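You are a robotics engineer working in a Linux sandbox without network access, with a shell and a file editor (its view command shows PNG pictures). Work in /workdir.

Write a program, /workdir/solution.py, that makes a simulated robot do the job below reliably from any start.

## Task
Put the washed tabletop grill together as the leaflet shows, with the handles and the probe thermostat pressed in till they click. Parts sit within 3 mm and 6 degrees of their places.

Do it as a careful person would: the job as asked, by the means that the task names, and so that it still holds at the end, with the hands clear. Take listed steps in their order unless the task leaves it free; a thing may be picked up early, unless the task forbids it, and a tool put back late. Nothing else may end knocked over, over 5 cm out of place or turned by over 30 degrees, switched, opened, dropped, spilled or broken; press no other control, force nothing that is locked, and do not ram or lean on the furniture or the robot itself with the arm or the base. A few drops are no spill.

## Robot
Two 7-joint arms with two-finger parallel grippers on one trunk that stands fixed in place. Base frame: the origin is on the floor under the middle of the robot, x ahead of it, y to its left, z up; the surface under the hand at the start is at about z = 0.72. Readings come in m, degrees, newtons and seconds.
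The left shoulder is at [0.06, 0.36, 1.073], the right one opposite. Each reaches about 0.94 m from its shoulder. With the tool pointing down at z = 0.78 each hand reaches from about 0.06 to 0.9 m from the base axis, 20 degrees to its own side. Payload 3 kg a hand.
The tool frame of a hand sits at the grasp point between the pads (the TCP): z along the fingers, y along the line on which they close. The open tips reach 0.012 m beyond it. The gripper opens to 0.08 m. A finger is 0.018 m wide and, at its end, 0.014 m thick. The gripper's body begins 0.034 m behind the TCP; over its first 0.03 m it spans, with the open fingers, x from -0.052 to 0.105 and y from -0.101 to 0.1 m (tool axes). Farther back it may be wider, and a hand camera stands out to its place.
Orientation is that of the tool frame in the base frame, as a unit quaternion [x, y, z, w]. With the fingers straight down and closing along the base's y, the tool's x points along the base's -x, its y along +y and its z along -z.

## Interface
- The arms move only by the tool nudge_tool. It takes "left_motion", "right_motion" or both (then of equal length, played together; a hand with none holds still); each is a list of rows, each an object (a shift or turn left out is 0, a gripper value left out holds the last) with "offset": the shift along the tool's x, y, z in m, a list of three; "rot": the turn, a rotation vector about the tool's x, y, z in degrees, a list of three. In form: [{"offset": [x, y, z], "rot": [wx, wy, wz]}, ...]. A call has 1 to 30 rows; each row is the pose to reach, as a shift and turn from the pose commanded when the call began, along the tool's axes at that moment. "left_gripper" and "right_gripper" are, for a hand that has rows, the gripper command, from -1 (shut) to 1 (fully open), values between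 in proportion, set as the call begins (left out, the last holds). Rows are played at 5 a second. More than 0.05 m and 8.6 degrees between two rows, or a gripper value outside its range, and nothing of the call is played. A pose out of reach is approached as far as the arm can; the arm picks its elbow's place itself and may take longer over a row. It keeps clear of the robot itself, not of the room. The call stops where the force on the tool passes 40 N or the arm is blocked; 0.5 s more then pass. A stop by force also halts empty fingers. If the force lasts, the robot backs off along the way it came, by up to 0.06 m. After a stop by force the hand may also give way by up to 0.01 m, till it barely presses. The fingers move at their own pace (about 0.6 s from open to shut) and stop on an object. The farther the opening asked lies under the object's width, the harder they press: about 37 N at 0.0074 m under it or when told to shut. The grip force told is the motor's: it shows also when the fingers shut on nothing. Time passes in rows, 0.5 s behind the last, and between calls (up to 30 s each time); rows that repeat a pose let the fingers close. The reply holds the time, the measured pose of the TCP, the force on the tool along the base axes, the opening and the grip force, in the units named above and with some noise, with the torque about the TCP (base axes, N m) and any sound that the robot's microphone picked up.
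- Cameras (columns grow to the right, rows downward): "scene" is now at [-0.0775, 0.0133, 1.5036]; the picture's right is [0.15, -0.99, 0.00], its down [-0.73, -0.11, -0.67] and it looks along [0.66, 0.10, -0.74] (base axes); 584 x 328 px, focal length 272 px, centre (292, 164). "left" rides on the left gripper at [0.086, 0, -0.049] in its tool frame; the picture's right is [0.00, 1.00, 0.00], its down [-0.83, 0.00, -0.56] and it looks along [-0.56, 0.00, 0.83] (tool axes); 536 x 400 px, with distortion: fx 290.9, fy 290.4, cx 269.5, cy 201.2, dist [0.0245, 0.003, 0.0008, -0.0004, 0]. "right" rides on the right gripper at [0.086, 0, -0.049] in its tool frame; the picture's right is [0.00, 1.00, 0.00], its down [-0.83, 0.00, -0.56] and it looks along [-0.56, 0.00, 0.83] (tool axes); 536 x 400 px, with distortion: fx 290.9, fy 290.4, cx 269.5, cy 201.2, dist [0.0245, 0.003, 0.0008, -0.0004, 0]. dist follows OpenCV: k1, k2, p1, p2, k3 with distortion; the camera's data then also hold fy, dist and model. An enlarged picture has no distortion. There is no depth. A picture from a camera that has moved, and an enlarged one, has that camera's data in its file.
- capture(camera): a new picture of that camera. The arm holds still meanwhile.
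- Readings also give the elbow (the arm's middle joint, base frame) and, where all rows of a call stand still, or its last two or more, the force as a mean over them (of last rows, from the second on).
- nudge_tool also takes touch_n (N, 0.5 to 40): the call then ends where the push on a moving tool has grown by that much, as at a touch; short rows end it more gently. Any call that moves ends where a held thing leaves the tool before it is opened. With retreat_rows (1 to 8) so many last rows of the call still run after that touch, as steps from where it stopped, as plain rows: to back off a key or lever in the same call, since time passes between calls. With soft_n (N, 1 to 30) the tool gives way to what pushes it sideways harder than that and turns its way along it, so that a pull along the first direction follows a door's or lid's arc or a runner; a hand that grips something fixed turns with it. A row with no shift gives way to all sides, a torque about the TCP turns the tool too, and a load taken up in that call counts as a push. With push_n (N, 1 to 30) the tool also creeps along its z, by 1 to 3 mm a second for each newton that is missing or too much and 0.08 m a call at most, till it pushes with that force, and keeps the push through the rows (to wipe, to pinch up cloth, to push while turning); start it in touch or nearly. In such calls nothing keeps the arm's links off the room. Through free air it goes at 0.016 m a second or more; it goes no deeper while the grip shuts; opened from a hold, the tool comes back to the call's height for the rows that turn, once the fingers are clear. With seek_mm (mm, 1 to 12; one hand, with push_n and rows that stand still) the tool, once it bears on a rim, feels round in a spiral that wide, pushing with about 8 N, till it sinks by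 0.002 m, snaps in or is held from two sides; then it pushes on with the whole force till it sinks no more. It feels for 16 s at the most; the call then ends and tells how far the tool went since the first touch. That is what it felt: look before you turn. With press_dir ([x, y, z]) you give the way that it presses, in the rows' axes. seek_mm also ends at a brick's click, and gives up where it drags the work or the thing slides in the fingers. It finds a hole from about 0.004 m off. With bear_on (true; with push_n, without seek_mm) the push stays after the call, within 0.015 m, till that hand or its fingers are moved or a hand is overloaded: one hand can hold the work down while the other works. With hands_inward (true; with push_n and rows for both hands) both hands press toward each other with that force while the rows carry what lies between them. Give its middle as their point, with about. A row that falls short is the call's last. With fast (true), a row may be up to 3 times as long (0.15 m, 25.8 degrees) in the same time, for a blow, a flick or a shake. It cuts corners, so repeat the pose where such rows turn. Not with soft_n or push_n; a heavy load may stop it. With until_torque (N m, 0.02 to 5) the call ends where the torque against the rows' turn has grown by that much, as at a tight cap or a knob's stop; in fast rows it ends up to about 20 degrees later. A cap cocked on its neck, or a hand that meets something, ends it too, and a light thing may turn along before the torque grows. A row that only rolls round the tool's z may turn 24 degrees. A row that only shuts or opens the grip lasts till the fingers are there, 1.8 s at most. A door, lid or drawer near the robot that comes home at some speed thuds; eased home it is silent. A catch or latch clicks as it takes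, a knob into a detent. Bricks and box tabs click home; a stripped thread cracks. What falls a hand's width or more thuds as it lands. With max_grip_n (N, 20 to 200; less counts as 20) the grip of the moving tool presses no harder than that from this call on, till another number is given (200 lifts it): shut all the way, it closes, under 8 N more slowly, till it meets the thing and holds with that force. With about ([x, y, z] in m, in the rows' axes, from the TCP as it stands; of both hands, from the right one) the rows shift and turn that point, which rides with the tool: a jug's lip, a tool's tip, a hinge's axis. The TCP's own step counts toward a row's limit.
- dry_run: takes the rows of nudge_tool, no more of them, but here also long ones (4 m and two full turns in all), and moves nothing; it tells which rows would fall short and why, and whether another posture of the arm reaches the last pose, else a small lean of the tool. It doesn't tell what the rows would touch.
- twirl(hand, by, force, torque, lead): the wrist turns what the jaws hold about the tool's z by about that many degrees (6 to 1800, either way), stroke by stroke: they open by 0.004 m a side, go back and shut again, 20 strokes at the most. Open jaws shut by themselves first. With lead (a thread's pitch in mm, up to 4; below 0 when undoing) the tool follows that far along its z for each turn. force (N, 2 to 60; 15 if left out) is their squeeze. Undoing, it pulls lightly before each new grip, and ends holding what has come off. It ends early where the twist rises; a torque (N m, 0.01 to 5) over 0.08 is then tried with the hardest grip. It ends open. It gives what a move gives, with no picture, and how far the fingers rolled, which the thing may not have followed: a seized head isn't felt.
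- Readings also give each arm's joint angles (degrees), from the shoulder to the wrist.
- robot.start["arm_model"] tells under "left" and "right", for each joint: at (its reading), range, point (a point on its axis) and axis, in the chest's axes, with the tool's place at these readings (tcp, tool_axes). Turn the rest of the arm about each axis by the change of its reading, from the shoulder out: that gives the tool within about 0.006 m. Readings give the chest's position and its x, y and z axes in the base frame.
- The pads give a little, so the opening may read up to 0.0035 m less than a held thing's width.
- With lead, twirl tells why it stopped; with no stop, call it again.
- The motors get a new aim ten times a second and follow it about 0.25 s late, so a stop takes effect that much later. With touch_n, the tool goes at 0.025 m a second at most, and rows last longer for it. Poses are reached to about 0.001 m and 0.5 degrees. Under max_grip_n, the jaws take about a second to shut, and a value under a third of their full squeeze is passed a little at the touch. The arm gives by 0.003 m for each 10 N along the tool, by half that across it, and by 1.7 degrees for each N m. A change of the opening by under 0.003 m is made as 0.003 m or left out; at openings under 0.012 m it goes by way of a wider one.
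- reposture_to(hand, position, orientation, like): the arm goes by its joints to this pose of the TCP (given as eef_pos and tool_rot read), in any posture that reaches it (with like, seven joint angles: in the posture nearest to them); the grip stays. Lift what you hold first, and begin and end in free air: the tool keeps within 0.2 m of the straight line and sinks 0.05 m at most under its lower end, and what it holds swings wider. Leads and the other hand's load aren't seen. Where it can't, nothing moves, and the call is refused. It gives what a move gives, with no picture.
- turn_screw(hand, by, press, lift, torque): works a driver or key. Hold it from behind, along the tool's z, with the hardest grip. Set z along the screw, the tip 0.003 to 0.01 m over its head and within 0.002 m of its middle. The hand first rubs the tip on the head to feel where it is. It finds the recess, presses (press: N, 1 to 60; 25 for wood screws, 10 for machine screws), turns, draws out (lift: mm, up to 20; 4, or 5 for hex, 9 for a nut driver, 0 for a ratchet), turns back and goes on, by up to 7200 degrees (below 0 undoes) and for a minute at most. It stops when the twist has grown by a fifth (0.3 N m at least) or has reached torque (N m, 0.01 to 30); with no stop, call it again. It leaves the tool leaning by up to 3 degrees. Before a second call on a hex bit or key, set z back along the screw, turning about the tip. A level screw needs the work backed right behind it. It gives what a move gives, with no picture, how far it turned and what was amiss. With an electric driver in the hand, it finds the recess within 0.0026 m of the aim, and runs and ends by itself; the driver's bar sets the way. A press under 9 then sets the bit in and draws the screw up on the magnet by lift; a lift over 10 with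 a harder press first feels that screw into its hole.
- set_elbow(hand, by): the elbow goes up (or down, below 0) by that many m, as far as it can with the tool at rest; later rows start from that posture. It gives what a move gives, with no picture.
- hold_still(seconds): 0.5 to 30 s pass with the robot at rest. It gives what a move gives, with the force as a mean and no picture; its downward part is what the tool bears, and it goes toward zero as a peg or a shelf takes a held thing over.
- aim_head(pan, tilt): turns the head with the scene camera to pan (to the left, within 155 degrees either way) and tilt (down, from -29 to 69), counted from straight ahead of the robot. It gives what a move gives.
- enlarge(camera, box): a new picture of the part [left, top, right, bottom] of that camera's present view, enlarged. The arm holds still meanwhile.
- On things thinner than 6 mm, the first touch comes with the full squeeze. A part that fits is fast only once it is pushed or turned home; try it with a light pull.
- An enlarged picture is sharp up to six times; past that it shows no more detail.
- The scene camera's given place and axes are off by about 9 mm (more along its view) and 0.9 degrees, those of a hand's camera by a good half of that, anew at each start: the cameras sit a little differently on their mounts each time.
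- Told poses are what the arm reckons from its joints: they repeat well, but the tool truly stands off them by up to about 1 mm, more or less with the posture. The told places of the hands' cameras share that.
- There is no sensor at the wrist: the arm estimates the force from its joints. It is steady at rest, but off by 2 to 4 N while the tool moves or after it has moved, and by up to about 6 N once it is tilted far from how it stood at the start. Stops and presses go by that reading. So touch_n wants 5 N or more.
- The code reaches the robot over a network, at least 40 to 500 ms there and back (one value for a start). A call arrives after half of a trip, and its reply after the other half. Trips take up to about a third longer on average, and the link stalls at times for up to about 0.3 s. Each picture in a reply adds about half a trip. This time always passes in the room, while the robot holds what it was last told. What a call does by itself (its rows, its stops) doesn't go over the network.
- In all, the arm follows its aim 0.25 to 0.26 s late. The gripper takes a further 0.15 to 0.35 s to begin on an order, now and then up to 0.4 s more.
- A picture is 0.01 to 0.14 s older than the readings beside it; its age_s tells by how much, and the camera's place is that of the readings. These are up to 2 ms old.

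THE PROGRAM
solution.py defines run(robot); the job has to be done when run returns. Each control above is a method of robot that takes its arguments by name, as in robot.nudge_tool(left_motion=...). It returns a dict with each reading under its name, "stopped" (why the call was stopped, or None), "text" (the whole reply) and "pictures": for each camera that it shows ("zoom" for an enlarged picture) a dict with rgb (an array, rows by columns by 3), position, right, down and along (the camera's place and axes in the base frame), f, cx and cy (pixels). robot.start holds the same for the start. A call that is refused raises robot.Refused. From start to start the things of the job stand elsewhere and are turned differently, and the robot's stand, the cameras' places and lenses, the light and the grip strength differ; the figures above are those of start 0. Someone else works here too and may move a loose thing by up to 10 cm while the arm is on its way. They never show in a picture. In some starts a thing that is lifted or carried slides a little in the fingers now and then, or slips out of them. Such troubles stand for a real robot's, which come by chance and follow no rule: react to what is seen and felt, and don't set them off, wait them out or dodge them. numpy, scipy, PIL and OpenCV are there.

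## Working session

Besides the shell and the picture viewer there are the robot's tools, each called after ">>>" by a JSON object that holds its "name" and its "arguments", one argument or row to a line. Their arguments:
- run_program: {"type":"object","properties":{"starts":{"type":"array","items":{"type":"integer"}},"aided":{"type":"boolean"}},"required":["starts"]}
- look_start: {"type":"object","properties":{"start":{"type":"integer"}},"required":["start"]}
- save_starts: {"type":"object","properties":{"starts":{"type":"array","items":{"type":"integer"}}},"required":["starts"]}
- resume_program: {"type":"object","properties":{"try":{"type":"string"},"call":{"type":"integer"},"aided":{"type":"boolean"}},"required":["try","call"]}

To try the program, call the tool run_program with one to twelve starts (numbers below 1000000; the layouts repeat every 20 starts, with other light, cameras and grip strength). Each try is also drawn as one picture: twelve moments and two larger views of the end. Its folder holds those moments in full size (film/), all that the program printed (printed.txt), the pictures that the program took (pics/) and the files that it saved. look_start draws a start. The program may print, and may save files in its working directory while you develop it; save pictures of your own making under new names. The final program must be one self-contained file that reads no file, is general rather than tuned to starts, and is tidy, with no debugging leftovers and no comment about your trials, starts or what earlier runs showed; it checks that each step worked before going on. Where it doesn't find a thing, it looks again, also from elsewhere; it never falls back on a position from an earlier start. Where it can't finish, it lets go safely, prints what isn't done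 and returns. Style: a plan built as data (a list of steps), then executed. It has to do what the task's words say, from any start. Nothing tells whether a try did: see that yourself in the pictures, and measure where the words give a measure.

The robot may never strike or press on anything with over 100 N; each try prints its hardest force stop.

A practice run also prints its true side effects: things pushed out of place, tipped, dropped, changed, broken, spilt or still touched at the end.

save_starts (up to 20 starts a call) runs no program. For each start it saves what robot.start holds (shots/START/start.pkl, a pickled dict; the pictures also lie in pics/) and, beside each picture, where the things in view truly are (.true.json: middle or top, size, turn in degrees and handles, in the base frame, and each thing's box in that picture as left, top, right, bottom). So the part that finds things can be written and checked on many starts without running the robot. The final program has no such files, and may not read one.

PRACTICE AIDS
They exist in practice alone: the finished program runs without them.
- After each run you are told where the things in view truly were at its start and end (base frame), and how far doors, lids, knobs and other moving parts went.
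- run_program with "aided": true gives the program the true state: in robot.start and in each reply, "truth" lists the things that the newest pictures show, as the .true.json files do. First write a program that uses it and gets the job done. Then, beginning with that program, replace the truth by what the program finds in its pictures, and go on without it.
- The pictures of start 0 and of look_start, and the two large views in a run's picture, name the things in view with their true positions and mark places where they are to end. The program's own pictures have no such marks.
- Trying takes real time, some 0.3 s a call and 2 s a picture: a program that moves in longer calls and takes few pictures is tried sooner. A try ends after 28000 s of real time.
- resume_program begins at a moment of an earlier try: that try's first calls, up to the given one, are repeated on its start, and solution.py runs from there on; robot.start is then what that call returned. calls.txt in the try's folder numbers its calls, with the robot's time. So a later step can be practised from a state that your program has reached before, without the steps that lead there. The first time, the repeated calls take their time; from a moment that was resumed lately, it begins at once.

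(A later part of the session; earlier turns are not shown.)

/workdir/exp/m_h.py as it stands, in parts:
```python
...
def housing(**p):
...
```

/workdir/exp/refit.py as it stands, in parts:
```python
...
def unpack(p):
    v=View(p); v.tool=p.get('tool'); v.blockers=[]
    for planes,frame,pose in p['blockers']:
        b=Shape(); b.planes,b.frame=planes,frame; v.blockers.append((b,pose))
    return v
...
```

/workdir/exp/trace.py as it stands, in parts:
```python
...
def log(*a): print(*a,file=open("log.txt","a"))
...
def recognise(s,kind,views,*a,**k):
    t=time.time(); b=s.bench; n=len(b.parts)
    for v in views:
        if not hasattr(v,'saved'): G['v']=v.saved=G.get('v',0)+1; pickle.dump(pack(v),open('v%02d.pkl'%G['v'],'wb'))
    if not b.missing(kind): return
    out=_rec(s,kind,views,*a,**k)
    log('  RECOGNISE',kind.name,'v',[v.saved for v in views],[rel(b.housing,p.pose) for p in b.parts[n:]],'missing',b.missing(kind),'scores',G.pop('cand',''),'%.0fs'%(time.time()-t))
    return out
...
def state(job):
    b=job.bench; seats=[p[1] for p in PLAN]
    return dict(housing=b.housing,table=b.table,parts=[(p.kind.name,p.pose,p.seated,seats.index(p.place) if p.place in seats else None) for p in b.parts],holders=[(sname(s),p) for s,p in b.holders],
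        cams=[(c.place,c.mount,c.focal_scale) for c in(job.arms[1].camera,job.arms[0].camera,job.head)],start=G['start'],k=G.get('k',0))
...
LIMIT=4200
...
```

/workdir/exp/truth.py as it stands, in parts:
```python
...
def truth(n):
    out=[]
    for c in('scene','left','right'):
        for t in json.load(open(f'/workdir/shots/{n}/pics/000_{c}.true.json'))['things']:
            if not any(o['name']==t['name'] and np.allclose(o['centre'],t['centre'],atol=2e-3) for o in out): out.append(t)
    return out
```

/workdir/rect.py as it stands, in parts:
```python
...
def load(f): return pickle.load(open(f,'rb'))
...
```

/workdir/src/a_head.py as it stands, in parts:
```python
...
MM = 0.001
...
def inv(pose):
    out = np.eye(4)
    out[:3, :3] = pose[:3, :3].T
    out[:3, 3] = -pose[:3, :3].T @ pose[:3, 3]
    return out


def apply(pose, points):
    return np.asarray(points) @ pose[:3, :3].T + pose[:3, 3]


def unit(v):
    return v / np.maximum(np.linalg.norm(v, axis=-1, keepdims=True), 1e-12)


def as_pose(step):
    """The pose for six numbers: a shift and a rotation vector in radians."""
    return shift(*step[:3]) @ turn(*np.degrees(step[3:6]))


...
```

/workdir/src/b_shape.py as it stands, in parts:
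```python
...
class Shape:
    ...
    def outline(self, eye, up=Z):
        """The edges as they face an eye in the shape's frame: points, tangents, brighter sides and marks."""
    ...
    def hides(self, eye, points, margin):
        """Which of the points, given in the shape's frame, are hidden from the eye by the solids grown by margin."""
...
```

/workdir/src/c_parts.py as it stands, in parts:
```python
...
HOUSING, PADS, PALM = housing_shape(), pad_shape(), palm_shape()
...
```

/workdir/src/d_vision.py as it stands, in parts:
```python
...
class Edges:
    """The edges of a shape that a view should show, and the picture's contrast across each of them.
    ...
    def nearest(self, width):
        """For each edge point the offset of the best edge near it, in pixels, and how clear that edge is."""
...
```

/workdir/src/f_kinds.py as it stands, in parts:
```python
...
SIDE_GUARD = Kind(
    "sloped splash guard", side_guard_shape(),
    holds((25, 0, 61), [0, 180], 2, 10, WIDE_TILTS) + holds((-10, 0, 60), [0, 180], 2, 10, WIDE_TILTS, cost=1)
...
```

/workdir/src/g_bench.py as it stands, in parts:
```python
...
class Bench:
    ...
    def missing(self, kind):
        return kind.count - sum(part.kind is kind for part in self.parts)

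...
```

```bash
cd /workdir; for s in 60 61 65 71 79; do grep -m1 -B12 "TROUBLE Lost('the long" runs/019_start$s/log.txt | grep -v 'go<move\|follow_housing\|close_view\|RESULT' | sed -n '/STEP/,$p' | sed 's/  */ /g; s/\[ /[/g; s/ gap.*stopped/ stopped/' | cut -c1-150; done; grep -h "RECOGNISE .*guard" runs/019_*/log.txt runs/018_start{61,70,71}/log.txt | grep -v "v \[[1-4], " | grep -v "\[\] missing" | sed 's/  */ /g; s/\[ /[/g; s/RECOGNISE//; s/splash guard//; s/missing . scores//' | cut -c1-110 | head -50
```

```text
STEP 12 long splash guard call 107 t 199 real 417
 TAKE long splash guard left hold 0 slack 0 at [89. 0. 44. 0. 0. -90.] to [89. 0. 44. 0. 0. 90.]
 FIT f044_take_guard 0.80/187 moved [-0. -0.6 -0. 0.4 0. -0.1] in housing [88.4 0. 44. 0.3 -0.3 -90.1]
 FIT f045_take_guard 0.87/165 moved [-0.5 7.6 0.1 0.5 0. 0. ] in housing [96.6 0.5 44.1 0.4 -0.4 -90. ]
 #111 t207 l go<feel<take n9 {'touch_n': 7} err [0.5 1.9 -4.6 -0.3 0. -0. ] F [-0.5 -0.1 0.2] stopped in row 9 (left hand): TOUCH 
 #112 t209 l go<feel<feel n4 {'touch_n': 8} err [0.3 1.4 -4.6 -0.3 -0.1 -0.1] F [-0.6 0.1 -1.5] stopped in row 4 (left hand): TOUCH 
 TROUBLE Lost('the long splash guard is not free to be grasped') call 112
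STEP 12 long splash guard call 113 t 222 real 449
 TAKE long splash guard left hold 0 slack 0 at [89. -0. 44. 0. 0. -90.] to [89. 0. 44. 0. 0. 90.]
 FIT f045_take_guard 0.69/146 moved [-0. -3. -0.1 1. -0. 0.1] in housing [86. 0. 43.9 0.8 -0.8 -89.9]
 FIT f046_take_guard 0.78/141 moved [-0. -4.1 -0.2 0.1 -0. 0.1] in housing [84.9 0. 43.8 0.1 -0.1 -89.9]
 #116 t229 l go<feel<take n8 {'touch_n': 7} err [0.3 1.6 -4.9 -0.3 0.1 0.1] F [-0.7 -0.4 -0.6] stopped in row 8 (left hand): TOUCH 
 #117 t230 l go<feel<feel n4 {'touch_n': 8} err [0.2 1.7 -4.9 -0.1 -0.1 0.1] F [-0.9 -0.7 0.1] stopped in row 4 (left hand): TOUCH 
 TROUBLE Lost('the long splash guard is not free to be grasped') call 117
STEP 12 long splash guard call 127 t 243 real 478
 TAKE long splash guard right hold 0 slack 0 at [89. -0. 44. 0. 0. 90.] to [89. 0. 44. 0. 0. 90.]
 FIT f056_take_guard 0.71/183 moved [-0. -3.3 0.3 1.1 0. 0. ] in housing [92.3 -0. 44.3 0.9 0.9 90. ]
 FIT f057_take_guard 0.73/181 moved [-0.2 -4.8 0.2 -0.1 0. 0. ] in housing [93.8 -0.2 44.2 -0. -0. 90. ]
 TROUBLE Lost('the long splash guard is not where it was') call 129
STEP 12 long splash guard call 121 t 282 real 538
 TAKE long splash guard left hold 2 slack -12 at [197.8 -54.5 5.3 -3.2 -3.6 84.3] to [89. 0. 44. 0. 0. 90.]
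 FIT f038_take_guard 0.64/190 moved [0. 1.2 0.4 -0.3 -0. 2.6] in housing [199. -54.6 5.8 3.3 -3.1 -93. ]
 FIT f039_take_guard 0.37/190 moved [-0. 0.8 -0. -0. 0. 1.8] in housing [198.6 -54.5 5.3 3.6 -3.3 -93.8]
 TROUBLE Lost('the long splash guard is not where it was') call 123
STEP 12 long splash guard call 115 t 219 real 435
 TAKE long splash guard left hold 0 slack 0 at [89. -0. 44. -0. 0. 90.] to [89. 0. 44. 0. 0. 90.]
 FIT f046_take_guard 0.53/140 moved [0. -2.7 -0. 0.9 0. -2.1] in housing [86.3 -0. 44. 0.7 -0.7 -92.1]
 FIT f047_take_guard 0.47/133 moved [-0. -3.7 -0. 0.1 0. -2.1] in housing [85.3 0. 44. 0.1 -0.1 -92.1]
 TROUBLE Lost('the long splash guard is not where it was') call 118
  long  v [7, 8] [array([100.9, 2.8, 40.4, -3.3, -2.9, 90. ])]  [0.78, 0.72, 0.67] 54s
  sloped  v [5, 6] [array([-99.4, -70.6, -3.1, -2.5, 0.7, 90. ])]  [0.78, 0.78, 0.74, 0.74] 224s
  sloped  v [15, 16] [array([95.7, 36.9, 60.3, -2.9, -2.3, 90. ])]  [0.97, 0.97, 0.96, 0.95] 146s
  sloped  v [17, 18] [array([118.3, 42.7, 4.6, -7.5, -7.8, 89.3])]  [0.93, 0.84, 0.79, 0.77] 178s
  sloped  v [19, 20] [array([20.4, 141.1, 3.3, -1.6, -1.6, 179.7])]  [0.81, 0.77, 0.74, 0.73] 198s
  sloped  v [25, 26] [array([93. , 41.8, 59.6, 2.4, -2.1, -89.9])]  [0.88, 0.87, 0.86, 0.8] 180s
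  sloped  v [27, 28] [array([-21.5, 136.8, 3.4, -2.7, -0. , 0.1])]  [0.83, 0.82, 0.74, 0.69] 156s
  sloped  v [35, 36] [array([92.2, 27.5, 62. , 0.9, -2.4, -90.1])]  [0.87, 0.87, 0.86, 0.85] 120s
  sloped  v [7, 8] [array([97.1, -29.1, 61.6, -1.6, -3.2, 90.1])]  [0.92, 0.89, 0.89, 0.88] 169s
  sloped  v [13, 14] [array([97. , 24.8, 61.1, -2.4, -2.1, 90. ])]  [0.91, 0.89, 0.89, 0.88] 140s
  sloped  v [19, 20] [array([97.8, 29.6, 40.6, 2.3, -1.9, -90.1])]  [0.91, 0.89, 0.88, 0.84] 151s
  sloped  v [23, 24] [array([102.2, 93.1, 11.8, 3.9, -1.5, -89.9])]  [0.58, 0.54, 0.54, 0.54] 69s
  sloped  v [27, 28] [array([103.5, 59.3, 11.7, -2.5, -5. , 89.9])]  [0.56, 0.56, 0.54, 0.53] 80s
  sloped  v [29, 30] [array([100.5, 56.3, 52.3, 4.6, -4.4, -89.9])]  [0.66, 0.61, 0.61, 0.6] 175s
  sloped  v [35, 36] [array([98.5, 28.7, 40.2, 2. , -2.8, -90. ])]  [0.87, 0.82, 0.82, 0.82] 40s
  sloped  v [9, 10] [array([-12.8, 138.4, 61. , 7.1, 4.2, -2. ])]  [0.76, 0.68, 0.67, 0.66] 152s
  sloped  v [15, 16] [array([5.1, 130.1, 43.4, 6.2, 0.2, -0.1])]  [0.72, 0.72, 0.63, 0.62] 184s
  sloped  v [17, 18] [array([-99.7, 58.4, -1.5, 2.1, 1.1, -90.1])]  [0.75, 0.74, 0.73, 0.71] 169s
  sloped  v [25, 26] [array([4.7, -129.7, 44.4, -6.2, -0. , 0.1])]  [0.66, 0.65, 0.62, 0.61] 147s
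  sloped  v [9, 10] [array([89.9, 28.4, 62.2, 1.1, -1.5, -89.7])]  [0.92, 0.9, 0.89, 0.89] 167s
  sloped  v [15, 16] [array([97.8, 24.9, 62.3, -2.2, -3.7, 89.9])]  [0.93, 0.92, 0.91, 0.91] 161s
  sloped  v [21, 22] [array([97.8, -2.5, 59.4, 2.2, -3.3, -90.1])]  [0.94, 0.93, 0.93, 0.93] 153s
  sloped  v [27, 28] [array([99.2, 41.4, 39.5, -1.4, -0.9, 91.1])]  [0.93, 0.93, 0.93, 0.93] 137s
  sloped  v [29, 30] [array([141.8, -15.5, 2.9, 9.2, -9.2, -90.8])]  [0.85, 0.74, 0.73, 0.71] 148s
  sloped  v [31, 32] [array([145.1, -0.4, -1.9, 5.9, -5.7, -90.8])]  [0.75, 0.75, 0.74, 0.74] 142s
  sloped  v [37, 38] [array([99. , 0.8, 40.7, -2.6, -2.2, 90.2])]  [0.93, 0.92, 0.92, 0.92] 37s
  long  v [7, 8] [array([100. , 6.2, 46.5, -5.3, -5.2, 89.9])]  [0.71, 0.69, 0.64] 77s
  sloped  v [9, 10] [array([-99.4, 49.6, -2.4, 1.9, 0.3, -89.9])]  [0.82, 0.82, 0.81, 0.78] 284s
  sloped  v [13, 14] [array([121.7, 97.2, 0. , 0.6, -13.8, -88.7])]  [0.62, 0.58, 0.57, 0.55] 84s
  sloped  v [15, 16] [array([124.2, 29.1, 0.4, 6.3, -3.8, -88.2])]  [0.78, 0.76, 0.76, 0.71] 196s
  sloped  v [17, 18] [array([124. , 15.2, -0.9, 5.1, -3. , -88.5])]  [0.79, 0.72, 0.72, 0.71] 182s
  sloped  v [19, 20] [array([123.6, 12.7, -1.4, 4.5, -3.4, -88.5])]  [0.76, 0.76, 0.71, 0.7] 177s
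  sloped  v [21, 22] [array([92. , -17.2, 60.1, -0.5, -0.4, 90. ])]  [0.76, 0.75, 0.72, 0.72] 186s
  sloped  v [27, 28] [array([99. , 38.7, 60.2, -3.1, -2.2, 90.8])]  [0.83, 0.83, 0.82, 0.8] 141s
  sloped  v [33, 34] [array([98.7, 28.2, 59.3, -3.1, -1.5, 90.8])]  [0.82, 0.81, 0.8, 0.79] 141s
  sloped  v [35, 36] [array([122. , 61.2, 4.9, -7.2, -7.1, 91.3])]  [0.77, 0.76, 0.65, 0.65] 99s
  sloped  v [5, 6] [array([5.7, 128.8, 43.6, 5.7, -0.2, -0. ])]  [0.75, 0.68, 0.67, 0.66] 302s
  sloped  v [9, 10] [array([-159.2, 287.5, 4.2, 4.3, 5.2, 89.7])]  [0.78, 0.74, 0.72, 0.72] 197s
  sloped  v [15, 16] [array([-152.6, 371.8, 5. , -2.6, 3.5, -90.7])]  [0.82, 0.78, 0.78, 0.77] 53s
  sloped  v [5, 6] [array([176.7, -47.7, 10. , 11.4, -4.1, -94.5])]  [0.78, 0.69, 0.6, 0.56] 22s
  long  v [7, 8] [array([207. , -55.5, 4.8, 7.7, -7.7, -92.7])]  [0.78, 0.61, 0.6] 19s
  sloped  v [13, 14] [array([102.4, 28.7, 54.3, -5.2, -5. , 89.8])]  [0.71, 0.65, 0.64, 0.63] 181s
  sloped  v [15, 16] [array([102.1, 42.5, 55.2, -4.9, -4.9, 89.8])]  [0.87, 0.6, 0.59, 0.59] 209s
  sloped  v [17, 18] [array([-2.7, 140.5, 4.4, 0.9, -1.1, 0.5])]  [0.78, 0.76, 0.59, 0.59] 173s
  sloped  v [25, 26] [array([100.2, 18.8, 40.9, -2.6, -3.3, 90. ])]  [0.86, 0.85, 0.85, 0.84] 138s
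  sloped  v [31, 32] [array([99.2, 71.2, 40.1, 2.4, -2.2, -90.1])]  [0.77, 0.76, 0.76, 0.76] 123s
  sloped  v [37, 38] [array([101.5, -16.2, 39.2, -3.7, -4. , 89.9])]  [0.85, 0.84, 0.83, 0.83] 148s
  sloped  v [39, 40] [array([3.5, -129.7, 44.4, -6.2, 0. , 0.1])]  [0.72, 0.69, 0.69, 0.6] 146s
  long  v [7, 8] [array([101.7, -14. , 40.4, -3.3, -2.8, 89.8])]  [0.74, 0.72, 0.71] 45s
  sloped  v [9, 10] [array([-99.5, 38.5, -2.8, 2.6, 1.7, -90. ])]  [0.77, 0.74, 0.63, 0.61] 192s
```

```bash
cd /workdir
cat > exp/ph.py <<'E'
from exp.refit import *
import re
def finds(pat,word=''):
  for d in sorted(glob.glob(pat)):
    step=None
    for l in open(d+'/log.txt'):
        if l.startswith('STEP'): step=int(l.split()[1])
        m=re.match(r'\s+RECOGNISE (.*) v \[(\d+), (\d+)\] \[(array.*)\] missing.*scores (.*?\])',l)
        if not m or word not in m.group(1): continue
        sts=sorted(glob.glob(d+'/state[0-9]*.pkl')); st=pickle.load(open(d+'/state%02d.pkl'%step if step is not None else sts[0],'rb'))
        views=[unpack(pickle.load(open(d+'/v%02d.pkl'%int(m.group(k)),'rb'))) for k in(2,3)]
        for a in re.findall(r'array\((\[.*?\])\)',m.group(4)):
            s=np.array(eval(a)); pose=st['housing']@as_pose(np.r_[s[:3]*MM,np.radians(s[3:])]); shape=shp(m.group(1))
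            others=[(HOUSING,st['housing'])]+[(shp(n),p) for n,p,seated,_ in st['parts'] if step is not None and (n!=m.group(1) or seated and np.linalg.norm(p[:3,3]-pose[:3,3])>.01)]
            yield d[5:],step,m.group(1),s,shape,pose,views,others
def features(shape,pose,views,others):
    out=[]
    for v in views:
        e=Edges(v,shape,pose,2.5,others); eye=apply(inv(pose),v.pose[:3,3]); p,t,b,mk=shape.outline(eye,pose[2,:3]); full=((np.linalg.norm(np.cross(unit(p-eye),t),axis=1)>.25)&~shape.hides(eye,p,-.12*MM)).sum()
        if not e.count: out.append((0,0,0,0)); continue
        o,c=e.nearest(1.); h=c*np.exp(-(o/1.3)**4); ax=np.abs(t[e.index]); main=np.argmax(np.abs(t).sum(0)); cross=ax[:,main]<.95
        out.append((e.count/full,h.mean(),cross.sum(),h[cross].sum()/max(cross.sum(),1)))
    return out
if __name__=='__main__':
    for d,step,n,s,shape,pose,views,others in finds(sys.argv[1],sys.argv[2]):
        if eval(sys.argv[3]): print(d[-2:],step,n[:4],s[:3].round().astype(int),' | '.join('%.2f %.2f %3d %.2f'%f for f in features(shape,pose,views,others)))
E
./py exp/ph.py 'runs/019_start6[1-4]' guard 'step is not None' | head -24; echo; ./py exp/ph.py 'runs/018_start[67][01345]' guard 'step is None' | head -24
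```

```text
61 12 long [102 -18  46] 1.00 0.70  40 0.26 | 1.00 0.87  21 0.39
61 11 slop [-99 -71  -3] 0.63 0.91  86 0.86 | 0.23 0.51  23 0.61
61 11 slop [96 37 60] 0.38 0.98  66 0.98 | 0.57 0.98  96 0.98
61 11 slop [118  43   5] 0.00 0.00   0 0.00 | 1.00 0.97 102 0.96
61 11 slop [ 20 141   3] 0.13 0.42  17 0.47 | 0.81 0.90  82 0.87
61 11 slop [93 42 60] 0.87 0.88 105 0.88 | 0.84 0.89  56 0.74
61 11 slop [-22 137   3] 0.00 0.00   0 0.00 | 0.68 0.94  37 0.84
61 11 slop [92 28 62] 0.80 0.85  99 0.81 | 0.75 0.97  52 0.94
62 11 slop [ 97 -29  62] 0.96 0.96  83 0.92 | 1.00 0.92 144 0.90
62 11 slop [97 25 61] 0.48 0.93  68 0.90 | 0.65 0.93 103 0.93
62 11 slop [98 30 41] 0.99 0.93 142 0.90 | 0.98 0.92  82 0.87
62 11 slop [102  93  12] 0.50 0.05  37 0.03 | 0.71 0.15  63 0.07
62 11 slop [104  59  12] 0.62 0.02  50 0.04 | 0.63 0.13  62 0.08
62 11 slop [100  56  52] 0.71 0.57  63 0.37 | 1.00 0.79 135 0.69
62 11 slop [98 29 40] 0.99 0.92 141 0.88 | 0.98 0.93  82 0.87
63 11 slop [-98  13  -1] 0.58 0.92  67 0.87 | 0.25 0.59  25 0.50
63 11 slop [-13 138  61] 1.00 0.84 131 0.78 | 0.39 0.54  74 0.53
63 11 slop [  5 130  43] 1.00 0.91 131 0.88 | 0.58 0.83 108 0.85
63 11 slop [-100   58   -2] 0.67 0.90  89 0.86 | 0.23 0.43  18 0.38
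63 11 slop [   5 -130   44] 0.63 0.74 112 0.77 | 1.00 0.83 131 0.86
64 12 long [104  -1  44] 1.00 0.73  40 0.17 | 1.00 0.68  21 0.39
64 10 slop [90 28 62] 0.75 0.94  87 0.91 | 0.74 0.90  48 0.91
64 10 slop [98 25 62] 1.00 0.94  94 0.89 | 0.99 0.94 111 0.91
64 10 slop [98 -2 59] 0.77 0.94 111 0.94 | 0.63 0.97  80 0.94

60 None long [190   5   4] 1.00 0.81  40 0.95 | 1.00 0.87  40 0.95
60 None slop [139  10   4] 1.00 0.86 128 0.80 | 1.00 0.92 125 0.93
60 None slop [165   8   4] 1.00 0.86 128 0.82 | 1.00 0.91 123 0.89
61 None long [182 -27   6] 1.00 0.80  40 0.83 | 0.96 0.89  18 0.59
61 None slop [155 -26   6] 1.00 0.92 126 0.92 | 1.00 0.98 134 0.98
61 None slop [130 -26   5] 1.00 0.92 126 0.90 | 1.00 0.93 121 0.93
63 None long [196 -34   4] 0.94 0.88  34 0.95 | 0.94 0.91  26 0.94
63 None slop [146 -31   4] 1.00 0.90 126 0.89 | 1.00 0.97 133 0.97
63 None slop [170 -32   4] 1.00 0.89 126 0.93 | 1.00 0.89 122 0.93
64 None long [205 -39   4] 1.00 0.82  40 0.79 | 0.91 0.76  48 0.93
64 None slop [155 -38   5] 1.00 0.88 126 0.88 | 1.00 0.97 141 0.97
64 None slop [180 -38   4] 1.00 0.87 126 0.85 | 1.00 0.86 131 0.88
65 None long [187   2   6] 1.00 0.70  40 0.77 | 1.00 0.86  20 0.59
65 None slop [135   1   6] 1.00 0.83 128 0.79 | 1.00 0.86 123 0.85
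65 None slop [160   2   6] 1.00 0.68 128 0.65 | 1.00 0.92 127 0.92
70 None long [196 -46   5] 0.82 0.92  20 0.98 | 0.88 0.87  42 0.92
70 None slop [147 -45   5] 1.00 0.94  85 0.93 | 0.79 0.93 107 0.93
70 None slop [172 -44   5] 1.00 0.91  86 0.91 | 0.95 0.91 125 0.90
71 None long [198 -55   6] 0.78 0.89  20 0.94 | 0.90 0.69  48 0.90
71 None slop [149 -49   6] 1.00 0.95  82 0.93 | 0.93 0.86 121 0.86
71 None slop [174 -51   6] 1.00 0.91  83 0.90 | 1.00 0.85 131 0.80
73 None long [199  17   3] 1.00 0.85  40 0.88 | 1.00 0.84  39 0.93
73 None slop [148  17   3] 1.00 0.89 128 0.85 | 1.00 0.89 127 0.88
73 None slop [173  17   3] 1.00 0.82 128 0.78 | 1.00 0.89 121 0.90
```

```bash
cd /workdir; cat > tmp/ph2.py <<'E'
from exp.ph import *
from scipy.linalg import eigh
import collections
def lam(shape,pose,views,others,eps=3):
    out=[]
    for v in views:
        e=Edges(v,shape,pose,2.5,others)
        if not e.count: out.append(0); continue
        o,c=e.nearest(1.); h=c*np.exp(-(o/1.3)**4); n=e.normals
        out.append(eigh(n.T@(n*h[:,None]),n.T@n+eps*np.eye(2),eigvals_only=True)[0])
    return out
R=collections.defaultdict(list)
for d,step,n,s,shape,pose,views,others in finds('runs/01[789]_*'):
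    if d.startswith('019') and step is None: continue
    l=lam(shape,pose,views,others)
    key=n if step is None else 'late '+n
    if step is not None and 'guard' in n: key+=' slot' if abs(abs(s[1])-129)<3 and abs(s[2]-44)<3 else ' rack' if s[0]>128 and abs(s[2]-5)<4 else ' other'
    R[key].append((round(np.mean(l),2),round(max(l),2),d[2]+d[-2:]))
for k in sorted(R):
    a=sorted(R[k]); f=lambda x:'%.2f/%.2f@%s'%x
    print(k,len(a),'med %.2f'%a[len(a)//2][0],'low',*map(f,a[:4]),'high',*map(f,a[-5:] if 'late' in k else []))
E
./py tmp/ph2.py
```

```text
bun warmer 20 med 0.62 low 0.40/0.75@879 0.42/0.45@753 0.46/0.54@746 0.49/0.61@742 high
carrying handle 40 med 0.84 low 0.73/0.82@865 0.75/0.79@750 0.76/0.88@874 0.79/0.80@865 high
cooking plate 20 med 0.84 low 0.68/0.74@865 0.75/0.84@758 0.75/0.86@862 0.79/0.82@750 high 0.88/0.94@861 0.89/0.90@873 0.90/0.92@753 0.93/0.93@870 0.94/0.95@874
grease chute 20 med 0.77 low 0.39/0.78@874 0.61/0.76@862 0.70/0.91@746 0.71/0.92@750 high
grease cup 20 med 0.71 low 0.50/0.53@746 0.56/0.58@750 0.64/0.65@870 0.66/0.72@862 high
heat reflector 20 med 0.71 low 0.66/0.75@758 0.67/0.76@862 0.68/0.75@752 0.69/0.70@746 high
heating element 20 med 0.89 low 0.76/0.78@862 0.78/0.78@870 0.79/0.81@750 0.81/0.83@742 high
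insulator 80 med 0.81 low 0.38/0.77@874 0.45/0.86@873 0.67/0.75@752 0.69/0.70@864 high
late bun warmer 11 med 0.80 low 0.16/0.18@744 0.22/0.30@744 0.32/0.49@744 0.34/0.68@744 high 0.80/0.82@744 0.81/0.81@744 0.84/0.89@744 0.84/0.89@744 0.85/0.90@744
late carrying handle 3 med 0.85 low 0.80/0.88@879 0.85/0.88@879 0.90/0.91@879 high 0.80/0.88@879 0.85/0.88@879 0.90/0.91@879
late cooking plate 1 med 0.91 low 0.91/0.95@870 high 0.91/0.95@870
late grease chute 1 med 0.70 low 0.70/0.81@867 high 0.70/0.81@867
late insulator 1 med 0.82 low 0.82/0.87@752 high 0.82/0.87@752
late long splash guard other 7 med 0.06 low 0.00/0.00@960 0.00/0.00@973 0.02/0.02@967 0.06/0.08@965 high 0.02/0.02@967 0.06/0.08@965 0.08/0.14@964 0.09/0.18@979 0.10/0.19@961
late long splash guard rack 2 med 0.75 low 0.33/0.65@753 0.75/0.81@971 high 0.33/0.65@753 0.75/0.81@971
late probe thermostat 10 med 0.89 low 0.86/0.89@864 0.86/0.91@862 0.87/0.90@867 0.88/0.92@867 high 0.89/0.91@867 0.89/0.92@867 0.89/0.92@867 0.90/0.91@867 0.92/0.93@867
late sloped splash guard other 88 med 0.26 low 0.00/0.00@870 0.02/0.03@962 0.04/0.05@962 0.06/0.06@871 high 0.49/0.59@740 0.53/0.60@861 0.55/0.55@861 0.70/0.72@744 0.75/0.83@863
late sloped splash guard rack 19 med 0.31 low 0.12/0.21@740 0.13/0.19@740 0.19/0.27@740 0.19/0.33@740 high 0.36/0.43@740 0.36/0.44@973 0.47/0.48@750 0.52/0.52@750 0.77/0.78@861
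late sloped splash guard slot 4 med 0.68 low 0.61/0.71@963 0.66/0.74@963 0.68/0.72@971 0.69/0.83@967 high 0.61/0.71@963 0.66/0.74@963 0.68/0.72@971 0.69/0.83@967
long splash guard 20 med 0.64 low 0.35/0.63@865 0.37/0.61@758 0.37/0.68@861 0.49/0.63@871 high
probe thermostat 20 med 0.87 low 0.84/0.87@860 0.85/0.90@879 0.86/0.89@742 0.86/0.90@862 high
sloped splash guard 40 med 0.69 low 0.36/0.44@750 0.47/0.71@874 0.50/0.56@865 0.55/0.68@865 high
```

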